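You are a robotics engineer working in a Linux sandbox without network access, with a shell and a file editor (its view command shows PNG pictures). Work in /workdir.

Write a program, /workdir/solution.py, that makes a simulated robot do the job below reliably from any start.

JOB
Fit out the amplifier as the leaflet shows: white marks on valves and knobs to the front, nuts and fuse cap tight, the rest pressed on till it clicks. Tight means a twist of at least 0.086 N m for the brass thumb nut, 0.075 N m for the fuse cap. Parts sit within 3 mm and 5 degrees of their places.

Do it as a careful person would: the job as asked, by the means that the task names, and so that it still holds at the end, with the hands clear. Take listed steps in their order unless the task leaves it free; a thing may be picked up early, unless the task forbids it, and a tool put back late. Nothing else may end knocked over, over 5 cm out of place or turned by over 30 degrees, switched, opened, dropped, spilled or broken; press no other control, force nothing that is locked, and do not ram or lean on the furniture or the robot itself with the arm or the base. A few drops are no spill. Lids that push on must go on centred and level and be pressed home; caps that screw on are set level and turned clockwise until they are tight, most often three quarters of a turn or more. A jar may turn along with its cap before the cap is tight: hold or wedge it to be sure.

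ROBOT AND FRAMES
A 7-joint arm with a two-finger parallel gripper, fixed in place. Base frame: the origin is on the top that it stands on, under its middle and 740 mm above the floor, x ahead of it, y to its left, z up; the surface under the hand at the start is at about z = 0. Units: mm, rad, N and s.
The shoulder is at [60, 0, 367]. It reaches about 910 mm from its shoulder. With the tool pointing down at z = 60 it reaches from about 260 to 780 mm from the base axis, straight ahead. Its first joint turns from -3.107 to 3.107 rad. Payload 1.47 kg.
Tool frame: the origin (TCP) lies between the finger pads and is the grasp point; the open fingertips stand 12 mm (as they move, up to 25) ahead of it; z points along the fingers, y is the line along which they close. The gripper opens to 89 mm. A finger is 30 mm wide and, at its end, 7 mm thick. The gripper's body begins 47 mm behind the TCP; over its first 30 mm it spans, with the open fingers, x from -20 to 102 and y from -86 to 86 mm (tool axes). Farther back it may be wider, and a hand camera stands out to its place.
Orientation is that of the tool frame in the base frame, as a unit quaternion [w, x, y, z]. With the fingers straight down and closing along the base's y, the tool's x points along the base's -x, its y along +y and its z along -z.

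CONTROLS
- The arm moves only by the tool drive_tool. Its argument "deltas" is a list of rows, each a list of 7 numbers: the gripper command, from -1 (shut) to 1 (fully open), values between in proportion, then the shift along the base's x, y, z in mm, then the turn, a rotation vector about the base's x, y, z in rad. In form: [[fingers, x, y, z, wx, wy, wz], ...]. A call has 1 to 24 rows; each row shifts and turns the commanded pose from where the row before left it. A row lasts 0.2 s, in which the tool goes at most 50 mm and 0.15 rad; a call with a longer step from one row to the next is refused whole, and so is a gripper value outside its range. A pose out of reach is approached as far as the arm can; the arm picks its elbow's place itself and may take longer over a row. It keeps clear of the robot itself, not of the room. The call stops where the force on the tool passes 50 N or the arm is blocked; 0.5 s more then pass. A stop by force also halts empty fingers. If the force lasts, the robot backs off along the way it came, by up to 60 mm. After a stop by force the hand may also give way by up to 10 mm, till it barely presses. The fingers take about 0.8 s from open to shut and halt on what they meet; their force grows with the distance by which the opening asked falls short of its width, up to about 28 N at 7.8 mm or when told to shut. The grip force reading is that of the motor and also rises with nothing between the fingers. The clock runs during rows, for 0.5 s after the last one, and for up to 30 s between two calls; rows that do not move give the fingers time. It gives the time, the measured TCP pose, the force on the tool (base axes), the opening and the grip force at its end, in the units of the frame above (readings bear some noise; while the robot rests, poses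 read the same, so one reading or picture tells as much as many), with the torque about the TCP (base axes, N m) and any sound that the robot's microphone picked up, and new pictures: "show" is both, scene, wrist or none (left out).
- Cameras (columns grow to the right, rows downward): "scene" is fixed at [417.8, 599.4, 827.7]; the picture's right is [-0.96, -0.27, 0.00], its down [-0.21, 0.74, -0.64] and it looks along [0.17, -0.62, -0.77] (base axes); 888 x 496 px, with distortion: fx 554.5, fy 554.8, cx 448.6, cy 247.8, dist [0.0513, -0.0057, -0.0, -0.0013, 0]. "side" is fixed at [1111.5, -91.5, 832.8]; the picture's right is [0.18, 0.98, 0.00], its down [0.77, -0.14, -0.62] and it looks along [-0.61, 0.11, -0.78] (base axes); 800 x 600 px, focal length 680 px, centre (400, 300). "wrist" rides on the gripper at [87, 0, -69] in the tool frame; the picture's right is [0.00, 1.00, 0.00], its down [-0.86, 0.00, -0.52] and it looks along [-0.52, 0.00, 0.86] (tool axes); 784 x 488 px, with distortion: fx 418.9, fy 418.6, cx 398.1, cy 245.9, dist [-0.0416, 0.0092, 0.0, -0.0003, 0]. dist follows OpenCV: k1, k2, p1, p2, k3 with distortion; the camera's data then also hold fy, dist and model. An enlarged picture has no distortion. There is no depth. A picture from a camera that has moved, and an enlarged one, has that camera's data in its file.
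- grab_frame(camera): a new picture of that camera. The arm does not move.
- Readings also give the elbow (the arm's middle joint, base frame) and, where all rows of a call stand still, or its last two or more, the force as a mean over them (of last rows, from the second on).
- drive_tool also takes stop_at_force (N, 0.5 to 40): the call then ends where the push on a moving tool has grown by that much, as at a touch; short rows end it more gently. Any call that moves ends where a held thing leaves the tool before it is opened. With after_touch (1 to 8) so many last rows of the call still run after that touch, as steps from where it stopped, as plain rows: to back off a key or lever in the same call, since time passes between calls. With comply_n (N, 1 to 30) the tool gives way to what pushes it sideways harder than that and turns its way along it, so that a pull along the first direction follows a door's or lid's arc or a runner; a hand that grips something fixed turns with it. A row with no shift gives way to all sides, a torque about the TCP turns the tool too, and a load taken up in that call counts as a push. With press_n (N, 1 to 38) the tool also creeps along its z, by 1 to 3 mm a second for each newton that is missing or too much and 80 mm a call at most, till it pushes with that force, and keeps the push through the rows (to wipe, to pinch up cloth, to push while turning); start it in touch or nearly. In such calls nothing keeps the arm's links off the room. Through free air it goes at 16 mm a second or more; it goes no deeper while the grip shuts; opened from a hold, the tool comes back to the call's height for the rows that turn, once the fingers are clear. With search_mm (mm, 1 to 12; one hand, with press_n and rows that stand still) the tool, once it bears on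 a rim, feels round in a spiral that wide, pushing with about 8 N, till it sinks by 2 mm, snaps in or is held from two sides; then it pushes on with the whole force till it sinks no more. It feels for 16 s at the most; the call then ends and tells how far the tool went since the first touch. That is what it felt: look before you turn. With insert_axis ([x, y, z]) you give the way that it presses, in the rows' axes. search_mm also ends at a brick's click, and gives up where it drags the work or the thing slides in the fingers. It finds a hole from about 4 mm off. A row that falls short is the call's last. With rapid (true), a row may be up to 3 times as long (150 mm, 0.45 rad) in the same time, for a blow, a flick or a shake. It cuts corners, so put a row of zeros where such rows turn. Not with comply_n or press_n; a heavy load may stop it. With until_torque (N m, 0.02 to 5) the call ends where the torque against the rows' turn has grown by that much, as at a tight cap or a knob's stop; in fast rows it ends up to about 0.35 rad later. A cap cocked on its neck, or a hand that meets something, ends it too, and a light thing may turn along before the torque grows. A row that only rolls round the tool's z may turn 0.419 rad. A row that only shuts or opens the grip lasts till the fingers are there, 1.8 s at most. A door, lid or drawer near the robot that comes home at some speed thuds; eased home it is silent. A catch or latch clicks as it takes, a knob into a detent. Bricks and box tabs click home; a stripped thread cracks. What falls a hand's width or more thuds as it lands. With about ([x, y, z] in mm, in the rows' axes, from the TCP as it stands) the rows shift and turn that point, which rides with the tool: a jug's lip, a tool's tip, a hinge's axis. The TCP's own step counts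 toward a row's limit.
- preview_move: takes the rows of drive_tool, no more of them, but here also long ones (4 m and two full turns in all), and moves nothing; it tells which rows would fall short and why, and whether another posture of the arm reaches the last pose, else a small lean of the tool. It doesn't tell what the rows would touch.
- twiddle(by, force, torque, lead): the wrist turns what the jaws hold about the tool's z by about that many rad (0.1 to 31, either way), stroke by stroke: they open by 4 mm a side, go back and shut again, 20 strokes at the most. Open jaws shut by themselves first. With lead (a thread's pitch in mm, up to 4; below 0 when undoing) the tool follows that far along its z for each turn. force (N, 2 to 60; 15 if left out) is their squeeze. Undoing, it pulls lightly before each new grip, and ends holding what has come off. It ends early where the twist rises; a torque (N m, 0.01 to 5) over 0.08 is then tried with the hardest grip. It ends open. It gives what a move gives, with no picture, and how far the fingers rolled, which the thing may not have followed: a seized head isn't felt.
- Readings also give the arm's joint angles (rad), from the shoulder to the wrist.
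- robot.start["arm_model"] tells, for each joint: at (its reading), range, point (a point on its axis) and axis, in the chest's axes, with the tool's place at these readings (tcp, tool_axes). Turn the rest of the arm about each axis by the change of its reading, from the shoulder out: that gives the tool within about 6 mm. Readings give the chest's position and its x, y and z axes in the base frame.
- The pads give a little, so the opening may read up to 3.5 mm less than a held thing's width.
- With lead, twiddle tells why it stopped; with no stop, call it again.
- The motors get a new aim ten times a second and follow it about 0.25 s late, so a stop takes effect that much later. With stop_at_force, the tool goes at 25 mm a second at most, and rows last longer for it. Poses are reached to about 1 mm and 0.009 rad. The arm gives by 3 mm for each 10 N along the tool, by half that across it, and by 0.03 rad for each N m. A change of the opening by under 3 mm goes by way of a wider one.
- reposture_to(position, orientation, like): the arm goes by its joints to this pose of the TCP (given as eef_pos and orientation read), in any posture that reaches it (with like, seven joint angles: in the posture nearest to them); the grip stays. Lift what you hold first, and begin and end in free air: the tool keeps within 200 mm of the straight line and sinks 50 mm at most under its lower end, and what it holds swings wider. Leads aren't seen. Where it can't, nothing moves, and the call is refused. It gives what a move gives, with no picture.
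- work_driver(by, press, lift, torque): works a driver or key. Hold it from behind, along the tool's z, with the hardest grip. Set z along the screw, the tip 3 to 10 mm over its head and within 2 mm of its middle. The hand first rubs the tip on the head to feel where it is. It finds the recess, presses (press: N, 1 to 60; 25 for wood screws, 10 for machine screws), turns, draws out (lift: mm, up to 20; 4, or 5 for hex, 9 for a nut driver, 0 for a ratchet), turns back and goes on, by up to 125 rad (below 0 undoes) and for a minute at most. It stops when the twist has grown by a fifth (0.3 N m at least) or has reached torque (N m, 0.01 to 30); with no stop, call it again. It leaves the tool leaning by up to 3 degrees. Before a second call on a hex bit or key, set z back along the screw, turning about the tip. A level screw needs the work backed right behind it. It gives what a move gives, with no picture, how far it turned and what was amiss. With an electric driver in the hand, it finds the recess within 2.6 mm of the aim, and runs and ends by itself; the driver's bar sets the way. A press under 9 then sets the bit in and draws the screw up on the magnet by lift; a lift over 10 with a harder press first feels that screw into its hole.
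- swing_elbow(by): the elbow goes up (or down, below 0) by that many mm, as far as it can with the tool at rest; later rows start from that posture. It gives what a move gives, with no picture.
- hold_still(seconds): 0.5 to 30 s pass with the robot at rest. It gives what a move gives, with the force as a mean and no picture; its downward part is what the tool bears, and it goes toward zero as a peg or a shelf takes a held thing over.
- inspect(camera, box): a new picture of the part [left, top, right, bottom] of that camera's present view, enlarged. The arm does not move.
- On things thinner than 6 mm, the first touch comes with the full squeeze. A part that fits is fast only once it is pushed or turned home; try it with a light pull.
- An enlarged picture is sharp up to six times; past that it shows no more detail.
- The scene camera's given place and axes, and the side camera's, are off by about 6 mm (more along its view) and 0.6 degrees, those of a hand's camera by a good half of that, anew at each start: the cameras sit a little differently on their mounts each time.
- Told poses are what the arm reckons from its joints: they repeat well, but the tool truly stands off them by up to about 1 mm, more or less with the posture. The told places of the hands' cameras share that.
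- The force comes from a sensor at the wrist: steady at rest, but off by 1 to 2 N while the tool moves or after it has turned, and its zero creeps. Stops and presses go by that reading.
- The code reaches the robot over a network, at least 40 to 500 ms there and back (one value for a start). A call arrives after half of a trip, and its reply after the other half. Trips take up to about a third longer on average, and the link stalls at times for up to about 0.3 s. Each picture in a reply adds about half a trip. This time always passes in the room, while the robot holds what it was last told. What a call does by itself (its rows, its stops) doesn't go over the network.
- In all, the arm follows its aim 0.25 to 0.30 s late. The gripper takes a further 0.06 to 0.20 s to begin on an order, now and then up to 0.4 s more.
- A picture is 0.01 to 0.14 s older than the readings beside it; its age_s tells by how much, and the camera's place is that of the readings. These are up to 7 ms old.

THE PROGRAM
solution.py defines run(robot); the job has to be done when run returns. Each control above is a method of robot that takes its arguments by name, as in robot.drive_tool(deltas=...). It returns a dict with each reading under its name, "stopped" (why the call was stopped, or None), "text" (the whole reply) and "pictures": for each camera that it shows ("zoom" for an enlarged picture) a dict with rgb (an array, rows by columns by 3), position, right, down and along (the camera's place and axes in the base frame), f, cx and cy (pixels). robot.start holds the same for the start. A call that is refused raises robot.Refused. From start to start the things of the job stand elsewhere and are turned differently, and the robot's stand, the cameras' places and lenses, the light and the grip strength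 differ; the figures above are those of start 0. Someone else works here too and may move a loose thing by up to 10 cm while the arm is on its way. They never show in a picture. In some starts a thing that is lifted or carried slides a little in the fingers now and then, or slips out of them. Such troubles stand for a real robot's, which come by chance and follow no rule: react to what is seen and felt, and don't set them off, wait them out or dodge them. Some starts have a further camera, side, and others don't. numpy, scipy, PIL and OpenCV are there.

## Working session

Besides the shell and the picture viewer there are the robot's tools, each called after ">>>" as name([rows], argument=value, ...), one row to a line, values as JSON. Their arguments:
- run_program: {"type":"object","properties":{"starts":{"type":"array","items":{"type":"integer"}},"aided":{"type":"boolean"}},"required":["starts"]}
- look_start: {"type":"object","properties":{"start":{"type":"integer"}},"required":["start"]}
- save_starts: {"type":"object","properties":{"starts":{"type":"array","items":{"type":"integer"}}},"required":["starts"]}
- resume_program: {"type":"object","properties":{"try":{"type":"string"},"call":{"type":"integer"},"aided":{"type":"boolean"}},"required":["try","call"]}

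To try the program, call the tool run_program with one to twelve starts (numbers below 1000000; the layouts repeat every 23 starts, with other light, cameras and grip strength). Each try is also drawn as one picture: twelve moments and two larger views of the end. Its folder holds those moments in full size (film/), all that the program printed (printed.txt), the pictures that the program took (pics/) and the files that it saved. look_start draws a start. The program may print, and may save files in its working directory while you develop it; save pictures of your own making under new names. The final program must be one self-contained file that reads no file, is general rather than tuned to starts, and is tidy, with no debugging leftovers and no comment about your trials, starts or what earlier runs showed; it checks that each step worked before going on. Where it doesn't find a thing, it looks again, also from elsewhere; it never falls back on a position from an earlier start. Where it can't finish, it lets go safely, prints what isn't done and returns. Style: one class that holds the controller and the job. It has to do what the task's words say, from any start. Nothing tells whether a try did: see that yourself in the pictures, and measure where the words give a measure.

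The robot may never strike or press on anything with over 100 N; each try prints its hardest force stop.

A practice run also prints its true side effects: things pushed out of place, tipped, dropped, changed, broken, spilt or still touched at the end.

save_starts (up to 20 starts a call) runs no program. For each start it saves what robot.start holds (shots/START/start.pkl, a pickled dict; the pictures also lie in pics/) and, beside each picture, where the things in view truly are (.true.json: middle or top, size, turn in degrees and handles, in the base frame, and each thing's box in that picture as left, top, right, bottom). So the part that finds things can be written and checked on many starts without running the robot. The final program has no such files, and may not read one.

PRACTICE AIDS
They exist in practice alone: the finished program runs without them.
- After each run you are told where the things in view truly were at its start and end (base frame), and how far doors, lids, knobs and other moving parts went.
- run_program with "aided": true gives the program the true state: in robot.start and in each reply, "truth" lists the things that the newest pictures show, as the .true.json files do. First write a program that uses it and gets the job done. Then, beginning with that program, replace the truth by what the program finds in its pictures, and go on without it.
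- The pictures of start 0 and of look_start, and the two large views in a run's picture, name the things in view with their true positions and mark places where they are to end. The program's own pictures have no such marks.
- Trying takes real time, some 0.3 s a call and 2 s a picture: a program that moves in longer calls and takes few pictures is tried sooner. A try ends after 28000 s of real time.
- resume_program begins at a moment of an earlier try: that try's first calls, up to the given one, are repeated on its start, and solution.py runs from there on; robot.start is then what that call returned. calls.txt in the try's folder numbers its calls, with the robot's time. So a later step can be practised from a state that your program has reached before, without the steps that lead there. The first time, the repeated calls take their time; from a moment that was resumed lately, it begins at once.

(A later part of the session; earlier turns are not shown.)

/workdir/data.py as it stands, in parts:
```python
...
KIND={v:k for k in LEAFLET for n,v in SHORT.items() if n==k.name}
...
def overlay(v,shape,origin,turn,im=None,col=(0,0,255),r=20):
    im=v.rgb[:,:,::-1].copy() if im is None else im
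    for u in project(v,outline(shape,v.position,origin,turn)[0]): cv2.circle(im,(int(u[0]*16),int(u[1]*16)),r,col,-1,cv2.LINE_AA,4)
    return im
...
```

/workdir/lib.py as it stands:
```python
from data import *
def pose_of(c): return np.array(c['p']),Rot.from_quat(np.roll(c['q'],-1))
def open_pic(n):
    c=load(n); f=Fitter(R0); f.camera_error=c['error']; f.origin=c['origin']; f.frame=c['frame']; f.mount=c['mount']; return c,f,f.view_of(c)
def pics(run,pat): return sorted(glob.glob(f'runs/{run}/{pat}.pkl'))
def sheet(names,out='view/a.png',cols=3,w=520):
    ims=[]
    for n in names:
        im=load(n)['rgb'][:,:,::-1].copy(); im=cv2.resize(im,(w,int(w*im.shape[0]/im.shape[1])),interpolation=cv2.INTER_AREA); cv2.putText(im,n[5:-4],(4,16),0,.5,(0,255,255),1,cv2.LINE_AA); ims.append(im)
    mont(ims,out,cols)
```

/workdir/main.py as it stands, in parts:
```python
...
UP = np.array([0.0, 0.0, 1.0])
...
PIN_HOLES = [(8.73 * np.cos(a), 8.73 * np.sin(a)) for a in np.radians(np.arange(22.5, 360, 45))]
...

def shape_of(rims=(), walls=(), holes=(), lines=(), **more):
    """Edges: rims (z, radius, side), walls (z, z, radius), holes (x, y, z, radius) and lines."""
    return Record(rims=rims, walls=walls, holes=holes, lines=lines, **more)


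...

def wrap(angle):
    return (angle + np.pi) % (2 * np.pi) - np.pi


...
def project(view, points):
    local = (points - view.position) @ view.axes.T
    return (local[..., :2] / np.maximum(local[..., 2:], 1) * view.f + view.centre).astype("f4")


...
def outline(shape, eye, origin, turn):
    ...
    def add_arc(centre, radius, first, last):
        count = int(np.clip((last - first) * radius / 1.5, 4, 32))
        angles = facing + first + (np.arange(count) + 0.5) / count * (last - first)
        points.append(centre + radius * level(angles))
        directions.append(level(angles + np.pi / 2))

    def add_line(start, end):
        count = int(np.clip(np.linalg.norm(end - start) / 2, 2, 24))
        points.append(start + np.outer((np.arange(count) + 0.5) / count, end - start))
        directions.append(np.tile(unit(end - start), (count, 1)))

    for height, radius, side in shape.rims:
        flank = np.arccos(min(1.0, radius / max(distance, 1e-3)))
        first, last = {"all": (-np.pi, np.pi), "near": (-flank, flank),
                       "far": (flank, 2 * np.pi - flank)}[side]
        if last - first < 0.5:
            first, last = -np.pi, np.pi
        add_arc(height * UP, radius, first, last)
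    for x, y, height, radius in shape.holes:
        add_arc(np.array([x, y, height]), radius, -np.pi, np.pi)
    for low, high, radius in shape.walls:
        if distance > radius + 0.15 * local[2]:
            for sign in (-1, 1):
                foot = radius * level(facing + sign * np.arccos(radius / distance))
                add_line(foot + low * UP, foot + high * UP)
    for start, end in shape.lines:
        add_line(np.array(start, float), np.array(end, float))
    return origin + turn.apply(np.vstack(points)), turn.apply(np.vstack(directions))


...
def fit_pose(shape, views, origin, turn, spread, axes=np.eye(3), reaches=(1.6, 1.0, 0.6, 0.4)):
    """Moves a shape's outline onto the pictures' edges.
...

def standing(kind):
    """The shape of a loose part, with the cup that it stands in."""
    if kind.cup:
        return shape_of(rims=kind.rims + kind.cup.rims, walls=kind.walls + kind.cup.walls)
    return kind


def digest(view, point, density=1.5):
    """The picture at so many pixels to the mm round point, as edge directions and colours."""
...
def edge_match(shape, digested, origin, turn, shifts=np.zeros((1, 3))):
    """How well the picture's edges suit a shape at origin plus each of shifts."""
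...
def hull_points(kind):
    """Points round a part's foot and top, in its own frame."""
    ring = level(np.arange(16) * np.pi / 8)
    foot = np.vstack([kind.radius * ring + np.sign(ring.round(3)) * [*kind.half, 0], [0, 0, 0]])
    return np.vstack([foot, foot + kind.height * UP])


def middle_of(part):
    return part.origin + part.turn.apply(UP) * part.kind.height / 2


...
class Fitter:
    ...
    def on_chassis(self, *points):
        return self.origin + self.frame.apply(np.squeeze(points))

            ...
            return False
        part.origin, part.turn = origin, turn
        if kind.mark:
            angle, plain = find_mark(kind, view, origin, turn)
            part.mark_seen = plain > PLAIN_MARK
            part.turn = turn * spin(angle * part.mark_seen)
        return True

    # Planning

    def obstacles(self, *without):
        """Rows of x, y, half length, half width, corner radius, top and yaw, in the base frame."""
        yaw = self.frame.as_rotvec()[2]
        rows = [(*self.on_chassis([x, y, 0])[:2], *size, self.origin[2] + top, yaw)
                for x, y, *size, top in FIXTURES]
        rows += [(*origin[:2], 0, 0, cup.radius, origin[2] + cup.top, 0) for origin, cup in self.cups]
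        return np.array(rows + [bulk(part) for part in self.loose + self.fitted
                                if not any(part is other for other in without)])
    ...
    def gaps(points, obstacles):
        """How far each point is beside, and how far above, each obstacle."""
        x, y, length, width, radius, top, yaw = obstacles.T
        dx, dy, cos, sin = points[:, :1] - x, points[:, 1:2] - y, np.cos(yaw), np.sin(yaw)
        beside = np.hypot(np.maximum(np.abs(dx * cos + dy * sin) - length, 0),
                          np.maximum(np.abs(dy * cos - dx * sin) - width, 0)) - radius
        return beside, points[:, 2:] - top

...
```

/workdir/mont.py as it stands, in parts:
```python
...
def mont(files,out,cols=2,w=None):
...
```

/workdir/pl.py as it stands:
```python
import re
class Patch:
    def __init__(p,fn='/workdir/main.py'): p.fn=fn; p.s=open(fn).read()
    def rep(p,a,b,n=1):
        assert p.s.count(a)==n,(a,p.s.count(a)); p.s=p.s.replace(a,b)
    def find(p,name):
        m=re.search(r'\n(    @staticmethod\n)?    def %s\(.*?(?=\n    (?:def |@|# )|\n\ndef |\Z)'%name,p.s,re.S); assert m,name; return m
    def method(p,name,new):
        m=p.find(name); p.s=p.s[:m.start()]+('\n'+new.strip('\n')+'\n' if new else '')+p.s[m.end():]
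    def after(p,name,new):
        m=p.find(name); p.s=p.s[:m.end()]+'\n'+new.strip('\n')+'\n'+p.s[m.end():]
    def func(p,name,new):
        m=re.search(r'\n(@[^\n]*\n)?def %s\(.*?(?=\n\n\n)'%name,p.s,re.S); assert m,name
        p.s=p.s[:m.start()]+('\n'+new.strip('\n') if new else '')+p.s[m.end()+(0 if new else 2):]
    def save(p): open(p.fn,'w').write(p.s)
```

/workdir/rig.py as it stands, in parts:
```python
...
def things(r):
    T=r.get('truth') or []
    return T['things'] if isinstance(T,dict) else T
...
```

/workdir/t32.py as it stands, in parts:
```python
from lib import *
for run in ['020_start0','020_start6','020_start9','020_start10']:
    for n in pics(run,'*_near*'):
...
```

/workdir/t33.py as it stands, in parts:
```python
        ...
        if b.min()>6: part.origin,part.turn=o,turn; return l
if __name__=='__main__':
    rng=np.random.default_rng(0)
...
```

```bash
cd /workdir && python3 - <<'E'
s=open('main.py').read()
a=s.index('def shape_of('); b=s.index('def wrap(angle)')
s=s[:a]+'''def shape_of(rims=(), under=(), walls=(), holes=(), lines=(), **more):
    """The edges of a thing.

    rims (z, radius, side that shows) are seen from above and under from below. Walls are
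    (z, z, radius), holes (x, y, z, radius) and lines (start, end, normals of their faces).
    """
    return Record(rims=rims, under=under, walls=walls, holes=holes, lines=lines, **more)


def kind_of(name, seats, radius, height, width, span, tips, entry, rest=0.0, half=(0, 0), cup=None,
            mark=None, thread=None, catch=True, **more):
    """A kind of part.

    It has its width over the heights in span, and is taken with the fingertips at the height
    tips. Its foot meets the seat at the height entry over the plate and ends at rest. tints
    are rims of a known colour; fallen holds the edges that matter only once it has fallen.
    """
    return shape_of(name=name, seats=seats, radius=radius, height=height, width=width, span=span,
                    tips=tips, lift=height + 14 - tips, entry=entry, rest=rest, half=half, cup=cup,
                    mark=mark, thread=thread, catch=catch, **more)


def valve(colour, dome, glass):
    rims = [(15.6, 15.9, "near"), (33.9, 15.95, "near"), (44, 11.85, "near"), (dome - 14, 11.85, "near")]
    return dict(rims=rims + [(34.9, 14, "near"), (dome, 12.3, "all")], walls=[(17, 31, 15.9)],
                mark=((0, -16, 19), (0, -16, 31)),
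                tints=[(colour, 34, 15, "near"), ("grey", dome, 6, "all")],
                cup=shape_of([(0, 17.9, "near")], radius=18, top=15),
                fallen=shape_of(under=rims, walls=glass + [(4, 14, 9.3)]))


def knurled(radius, top, bore):
    ends = [(top - 1, radius + 0.85, "near"), (0.4, radius + 0.85, "near")]
    return dict(rims=[(top - 0.6, radius + 0.65, "far"), (top, radius, "near"), *ends],
                walls=[(1, top - 1, radius + 0.87)], tints=[("black", top, radius - 2, "all")],
                fallen=shape_of(under=[*ends, (0.4, radius + 0.85, "far"), (0, bore, "all")]))


def box_edges(length, width, height):
    """The twelve edges of a box with rounded corners, those of its top first."""
    half, edges = np.array([length, width, height]) / 2, []
    for along, sides in product(range(3), product((1, -1), repeat=2)):
        faces = np.delete(np.eye(3), along, axis=0) * np.c_[list(sides)]
        centre, reach = half * (faces.sum(axis=0) + UP), (half - 5) * np.eye(3)[along]
        edges.append((centre - reach, centre + reach, faces))
    return sorted(edges, key=lambda edge: -edge[2][:, 2].sum())


SOCKET = shape_of(holes=[(x, y, 0, 1.5) for x, y in PIN_HOLES] + [(0, 0, 0, 4.2)])
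COVER = kind_of("transformer cover", [(0, 62)], 4, 47, 70, (2, 45), 14, 44, half=(31, 23), catch=False,
                holes=[(x, 0, 47, 2.9) for x in (-22, 22)], tints=[("black", 47, 14, "all")],
                lines=box_edges(70, 54, 47)[:4], fallen=shape_of(lines=box_edges(70, 54, 47)[4:]))
NUT = kind_of("brass thumb nut", [(-22, 62), (22, 62)], 9, 14, 17.5, (5, 14), 4, 56, rest=47,
              rims=[(14, 8.38, "all"), (14, 2.72, "all"), (4.4, 8.87, "near")],
              walls=[(5, 13, 8.95)], tints=[("brass", 14, 5.5, "all")],
              thread=Record(pitch=0.8, tight=0.086, aim=0.135),
              fallen=shape_of(under=[(13.5, 8.8, "near"), (4.4, 8.87, "near"), (0, 5.5, "all"),
                                     (0, 2.72, "all")], walls=[(0.5, 4, 5.5)]))
CAPACITOR = kind_of("capacitor", [(-90, 62), (90, 62)], 15, 48, 30, (2, 47), 16, 10,
                    rims=[(48, 10.7, "all"), (47, 14.9, "far"), (1.4, 15, "near")],
                    walls=[(3, 45, 14.9)], tints=[("blue", 47.5, 12.8, "all")],
                    fallen=shape_of([(4.5, 15, "near")], under=[(47, 14.9, "near"), (4.5, 15, "near"),
                                                                (0.5, 14.7, "all")]))
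SMALL_VALVE = kind_of("small valve", [(-31, 0), (31, 0)], 16, 82, 28.5, (36, 68), 38, 14,
                      **valve("maroon", 76.3, [(38, 72, 14.2)]))
LARGE_VALVE = kind_of("large valve", [(-90, 0), (90, 0)], 17, 104, 32.5, (36, 88), 47, 14,
                      **valve("black", 97.3, [(52, 72, 16.5), (88, 96, 12.9)]))
GUARD = kind_of("valve guard", [(-90, 0), (90, 0)], 22.5, 76, 45, (62, 76), 54, 10,
                rims=[(76, 22.4, "all"), (76, 19.83, "all"), (9.35, 22.4, "near"),
                      (62, 22.4, "near"), (62, 19.83, "far")],
                walls=[(62, 75, 22.4)], tints=[("grey", 76, 21.1, "all")],
                fallen=shape_of([(0, 22.4, "near")], walls=[(1, 9, 22.4)],
                                under=[(z, 22.4, "near") for z in (9.35, 62, 76)] + [(0, 22.4, "all")]))
FUSE = kind_of("fuse", [(-96, -54)], 3, 32, 6, (0, 32), 22, 18, catch=False,
               rims=[(32, 2.5, "all"), (25.5, 3.05, "near")], walls=[(13, 25, 2.9)],
               tints=[("grey", 12, 6.7, "near")],
               cup=shape_of([(12, 8.95, "all"), (12, 4.4, "near"), (0, 8.9, "near")],
                            walls=[(1, 11, 8.9)], radius=10, top=12),
               fallen=shape_of([(z, 3, "near") for z in (0, 6.5)], walls=[(1, 13, 3), (25, 31, 3)],
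                               under=[(z, 3, "near") for z in (0, 6.5, 25.5, 32)]))
FUSE_CAP = kind_of("fuse cap", [(-96, -54)], 11, 24, 22, (1, 23), 7, 18, rest=12, **knurled(10, 24, 8),
                   thread=Record(pitch=1.5, tight=0.075, aim=0.16))
LENS = kind_of("lamp lens", [(-52, -54)], 8.5, 15, 17, (0, 11.5), 3.5, 7, walls=[(1, 11, 8.44)],
               rims=[(15, 4.97, "all"), (11.5, 8.46, "all"), (0, 8.44, "near")],
               tints=[("red", 14, 5.5, "all")],
               fallen=shape_of(under=[(11.5, 8.46, "near"), (0, 8.44, "all"), (0, 5.3, "all")]))
LARGE_KNOB = kind_of("large knob", [(0, -54)], 18, 20, 36, (1, 19), 4, 14, rest=3,
                     **knurled(17, 20, 3.3), mark=((0, -5, 20), (0, -16, 20)))
SMALL_KNOB = kind_of("small knob", [(70, -54)], 11, 18, 22, (1, 17), 4, 14, rest=3,
                     **knurled(10, 18, 3.3), mark=((0, -4, 18), (0, -9, 18)))
LEAFLET = (COVER, NUT, CAPACITOR, SMALL_VALVE, LARGE_VALVE, GUARD, FUSE, FUSE_CAP, LENS,
           LARGE_KNOB, SMALL_KNOB)


'''+s[b:]
open('main.py','w').write(s)
from pl import *
p=Patch()
p.rep('''    for height, radius, side in shape.rims:
''','''    for height, radius, side in ([rim for rim in shape.rims if rim[0] <= local[2]]
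                                 + [rim for rim in shape.under if rim[0] > local[2]]):
''')
p.rep('''        add_arc(np.array([x, y, height]), radius, -np.pi, np.pi)
''','''        if height < local[2]:
            add_arc(np.array([x, y, height]), radius, -np.pi, np.pi)
''')
p.rep("if distance > radius + 0.15 * local[2]:","if distance > radius + 0.15 * abs(local[2]):")
p.rep('''    for start, end in shape.lines:
        add_line(np.array(start, float), np.array(end, float))
''','''    for start, end, faces in shape.lines:
        if (faces @ (local - start)).max() > 0:
            add_line(start, end)
''')
p.func('standing','''
def joined(shape, other):
    return shape_of(**{key: [*getattr(shape, key), *getattr(other, key)] for key in vars(shape_of())})


def standing(kind):
    """The shape of a loose part, with the cup that it stands in."""
    return joined(kind, kind.cup) if kind.cup else kind
''')
p.rep('''def middle_of(part):''','''def attitudes(kind):
    """The ways in which a fallen part may lie, close enough together for a search."""
    step = min(0.35, 6 / kind.height, 3 / max(1, *kind.half))
    for tilt, roll in product(np.radians([0, 25, 48, 68, 81, 92, 104, 120, 150, 180]),
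                              (0, np.pi / 2) if kind is COVER else (0,)):
        count = 2 * np.pi / step * (1 if kind is COVER else np.sin(tilt))
        for yaw in np.linspace(0, 2 * np.pi, max(1, int(count)), endpoint=False):
            yield Rot.from_euler("ZXZ", [yaw, tilt, roll])


def fit_fallen(kind, views, spots):
    """The part of this kind that best suits the pictures, with its lowest point near one of spots."""
    shape, half = joined(kind, kind.fallen), kind.height / 2 * UP
    coarse, fine = ([digest(view, spots.mean(axis=0), density) for view in views]
                    for density in (0.6 if kind.height > 40 else 0.9, 2))
    starts = []
    for turn in attitudes(kind):
        origin = -np.r_[turn.apply(half)[:2], turn.apply(hull_points(kind))[:, 2].min()]
        scores = sum(edge_match(shape, each, spots[0] + origin, turn, spots - spots[0]) for each in coarse)
        starts.append((scores.max(), origin + spots[scores.argmax()], turn))
    parts = []
    for _, origin, turn in sorted(starts, key=lambda start: -start[0])[:10]:
        for _ in range(2):
            origin, turn, _ = fit_pose(shape, views, origin, turn, [4, 4, 4, 0.15, 0.15, 0.15],
                                       reaches=(4, 3, 2, 1.5, 1, 0.6))
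            score = np.mean([edge_match(shape, each, origin, turn) for each in fine])
            parts.append(Record(kind=kind, origin=origin, turn=turn, score=score, mark_seen=False))
            origin, turn = origin + turn.apply(2 * half), turn * Rot.from_rotvec([np.pi, 0, 0])
    fit_fallen.debug = parts
    return max(parts, key=lambda part: part.score)


def middle_of(part):''')
p.rep('''    # Planning
''','''    def floor(self, points):
        """These points, brought down onto whatever is known to be under them."""
        obstacles = self.obstacles()
        beside, _ = self.gaps(points, obstacles)
        return np.c_[points[:, :2], np.where(beside <= 0, obstacles[:, 5], -np.inf).max(axis=1)]

    def resting_places(self, kind, point):
        """Where the lowest point of a part may be that has been seen near this point."""
        steps = np.arange(-1, 1.01, 0.1) * (12 + kind.height / 5)
        floor = self.floor(point + np.array(list(product(steps, steps, [0]))))
        spots = np.vstack([floor + rise * UP for rise in range(-12, 19, 6)])
        return spots[spots[:, 2] > min(floor[:, 2].min(), self.origin[2]) - 1]

    # Planning
''')
p.save()
E
cat > t37.py <<'E'
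from lib import *
import sys
def cases():
    for run in ['020_start0','020_start6','020_start9','020_start10']:
        N=pics(run,'*_near*'); i=0; old=[]
        while i<len(N):
            g=[N[i]]
            while i+len(g)<len(N) and int(N[i+len(g)].split('/')[-1][:3])==int(N[i].split('/')[-1][:3])+len(g): g.append(N[i+len(g)])
            i+=len(g); yield g
if __name__=='__main__':
  rng=np.random.default_rng(0); ims=[]; part=int(sys.argv[1]); only=sys.argv[2:] 
  for j,g in enumerate(cases()):
    k=g[0].split('_')[-2]
    if j%2!=part or only and k not in only: continue
    kind=KIND[k]; V=[]
    for n in g: c,f,v=open_pic(n); V.append(v)
    T=[t for t in things(c) if NAMES.get(t['name']) is kind]; t=min(T,key=lambda t:np.linalg.norm(project(v,np.array(t['centre']))-[392,244])); C=np.array(t['centre'])-[.5,0,1]
    if k!='cov' and g[0][5:16] not in('020_start0/',): f.fitted=[Record(kind=COVER,origin=f.on_chassis([0,62,0]),turn=f.frame)]
    t0=time.time(); p=fit_fallen(kind,V,f.resting_places(kind,C+rng.uniform(-1,1,3)*(4+kind.height/8)))
    ax=p.turn.apply(UP); flip=max([q.score for q in fit_fallen.debug if q.turn.apply(UP)@ax<-.8] or [0])
    e=middle_of(p)-C; tilt=np.degrees(np.arccos(np.clip(ax[2],-1,1)))
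    print(j,g[0][9:-9],len(g),'score %.2f flip %.2f'%(p.score,flip),'err',e.round(1),'tilt %.0f/%d'%(tilt,t['tilt']),'%.0fs'%(time.time()-t0),'BAD' if np.linalg.norm(e)>3.5 or abs(tilt-t['tilt'])>6 else '',flush=True)
    im=V[0].rgb[:,:,::-1].copy(); overlay(V[0],joined(kind,kind.fallen),p.origin,p.turn,im,(0,255,255),28); im=cv2.resize(im[:,148:636],(320,320),interpolation=cv2.INTER_AREA); cv2.putText(im,str(j),(4,18),0,.6,(0,0,255),2); cv2.imwrite('view/f%02d.png'%j,im)
E
export OMP_NUM_THREADS=1; time (python3 t37.py 0 > /tmp/a1 2>&1 & python3 t37.py 1 > /tmp/a2 2>&1; wait); sort -k2.1,2.1 -n /tmp/a1 /tmp/a2 | sort -n | cut -c1-150
```

```text
Still running in the background as job /tmp/bash_jobs.1000/a35ce517a573 (pid 6762).
```

```bash
sort -n /tmp/a1 /tmp/a2 | cut -c1-150; top -bn1 | head -12 | tail -6
```

```text
0 start0/022_cov 3 score 0.52 flip 0.51 err [1.2 2.5 0.4] tilt 88/90 91s 
1 start0/031_nut 3 score 0.77 flip 0.64 err [ 0.3  0.6 -0.1] tilt 0/0 3s 
2 start0/040_nut 3 score 0.71 flip 0.58 err [ 0.1  0.3 -0.1] tilt 1/0 3s 
3 start0/049_cap 3 score 0.31 flip 0.20 err [ 4.1  7.5 11.6] tilt 45/84 22s BAD
4 start0/058_cap 3 score 0.72 flip 0.61 err [-0.4  0.1 -1.5] tilt 68/67 15s 
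5 start0/069_sv 3 score 0.64 flip 0.56 err [ 0.   0.2 -1.1] tilt 26/25 35s 
6 start0/082_sv 3 score 0.55 flip 0.14 err [-0.   0.  -0.3] tilt 93/93 35s 
7 start0/091_gu 3 score 0.72 flip 0.69 err [ 0.4  0.5 -1. ] tilt 25/25 26s 
8 start0/100_gu 3 score 0.71 flip 0.66 err [ 0.8 -0.7 -0.9] tilt 24/26 31s 
9 start0/109_fu 3 score 0.42 flip 0.40 err [-0.3  0.8 -0.6] tilt 90/90 3s 
10 start0/118_fc 3 score 0.75 flip 0.61 err [0.8 0.2 0.1] tilt 0/0 5s 
11 start0/127_le 3 score 0.80 flip 0.78 err [ 7.8 21.7 -0.2] tilt 1/0 3s BAD
12 start0/136_lk 3 score 0.83 flip 0.75 err [-0.3  0.2 -0.9] tilt 0/0 9s 
13 start0/145_sk 3 score 0.71 flip 0.60 err [ 0.1  0.4 -0.6] tilt 2/0 3s 
14 start6/022_cov 3 score 0.64 flip 0.62 err [ 0.4 -0.5 -0.1] tilt 0/0 73s 
15 start6/031_nut 3 score 0.60 flip 0.45 err [0.7 0.2 0.7] tilt 0/0 4s 
16 start6/040_nut 3 score 0.62 flip 0.61 err [ 1.   0.5 -1.3] tilt 13/180 3s BAD
17 start6/049_cap 3 score 0.58 flip 0.50 err [ 0.8 -0.2  0.3] tilt 95/97 17s 
18 start6/058_cap 3 score 0.62 flip 0.60 err [ 0.2  0.4 -0.4] tilt 111/113 13s 
19 start6/072_sv 3 score 0.62 flip 0.50 err [0.1 0.2 0.3] tilt 25/25 37s 
20 start6/085_sv 3 score 0.61 flip 0.32 err [0.  0.5 0.4] tilt 92/93 31s 
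21 start6/095_lv 3 score 0.20 flip 0.09 err [  8.8 -13.5  43.4] tilt 151/89 41s BAD
22 start6/104_gu 3 score 0.32 flip 0.25 err [-18.3   8.2  10.5] tilt 103/90 29s BAD
23 start6/113_gu 3 score 0.69 flip 0.59 err [0.2 0.4 9.4] tilt 180/0 29s BAD
24 start6/123_fc 3 score 0.58 flip 0.53 err [-0.4 -0.4  0.7] tilt 91/90 5s 
25 start6/134_sk 3 score 0.46 flip 0.42 err [0.5 0.2 0.8] tilt 91/90 3s 
26 start9/022_cov 3 score 0.70 flip 0.68 err [ 0.2 -0.3  2. ] tilt 106/73 73s BAD
27 start9/031_nut 3 score 0.38 flip 0.37 err [ 0.8 -3.1  8.6] tilt 70/90 3s BAD
28 start9/045_sv 3 score 0.60 flip 0.09 err [-0.4  0.3  1.9] tilt 92/93 31s 
29 start9/055_lv 3 score 0.50 flip 0.32 err [22.4 28.4 38.9] tilt 1/92 41s BAD
30 start9/065_lv 3 score 0.31 flip 0.12 err [-15.3 -15.6  -9.1] tilt 95/89 56s BAD
31 start9/074_gu 3 score 0.35 flip 0.28 err [-13.2 -29.2  16. ] tilt 94/90 28s BAD
32 start9/083_gu 3 score 0.39 flip 0.28 err [-38.5 -18.4  18. ] tilt 148/90 25s BAD
33 start9/092_fu 3 score 0.48 flip 0.48 err [-0.4 -0.3  1.5] tilt 89/90 3s 
34 start9/101_fc 3 score 0.66 flip 0.52 err [ 0.1 -0.8  1.9] tilt 0/0 4s 
35 start9/110_le 3 score 0.81 flip 0.71 err [ 0.2 -1.   1.7] tilt 0/0 3s 
36 start9/119_lk 3 score 0.63 flip 0.60 err [ 0.2 -0.6  2.2] tilt 0/0 4s 
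37 start9/128_sk 3 score 0.43 flip 0.39 err [-16.7 -16.4   8.3] tilt 72/0 3s BAD
39 start10/031_nut 1 score 0.58 flip 0.50 err [12.3 -6.8 28.7] tilt 13/53 1s BAD
41 start10/057_sv 3 score 0.57 flip 0.12 err [ 1.6 -0.1  1.3] tilt 100/100 35s 
43 start10/077_lv 3 score 0.41 flip 0.35 err [-20.2 -19.6  54.9] tilt 151/92 38s BAD
45 start10/095_gu 3 score 0.24 flip 0.19 err [17.4 -5.9 26.2] tilt 151/90 40s BAD
47 start10/121_sk 3 score 0.67 flip 0.57 err [1.  0.3 0.1] tilt 2/3 4s 
  PID USER      PR  NI    VIRT    RES    SHR S  %CPU  %MEM     TIME+ COMMAND
 6767 agent     20   0  573236 182800  55356 R 104.3   4.5   9:52.22 python3.13
    1 root      10 -10   66520  13828  10056 S   0.0   0.3   1:57.73 process_a+
    2 root      20   0       0      0      0 S   0.0   0.0   0:00.00 kthreadd
    3 root      20   0       0      0      0 S   0.0   0.0   0:00.00 pool_work+
    4 root       0 -20       0      0      0 I   0.0   0.0   0:00.00 kworker/R+
```

```bash
cd /workdir && pkill -f t37.py; python3 - <<'E'
from lib import *
mont([cv2.imread('view/f%02d.png'%j) for j in (3,6,20,21,22,23,29,30,31,32,37,39,43,45,16,27,11,26)],'view/a.png',6)
E
```

```text
(no output)
```

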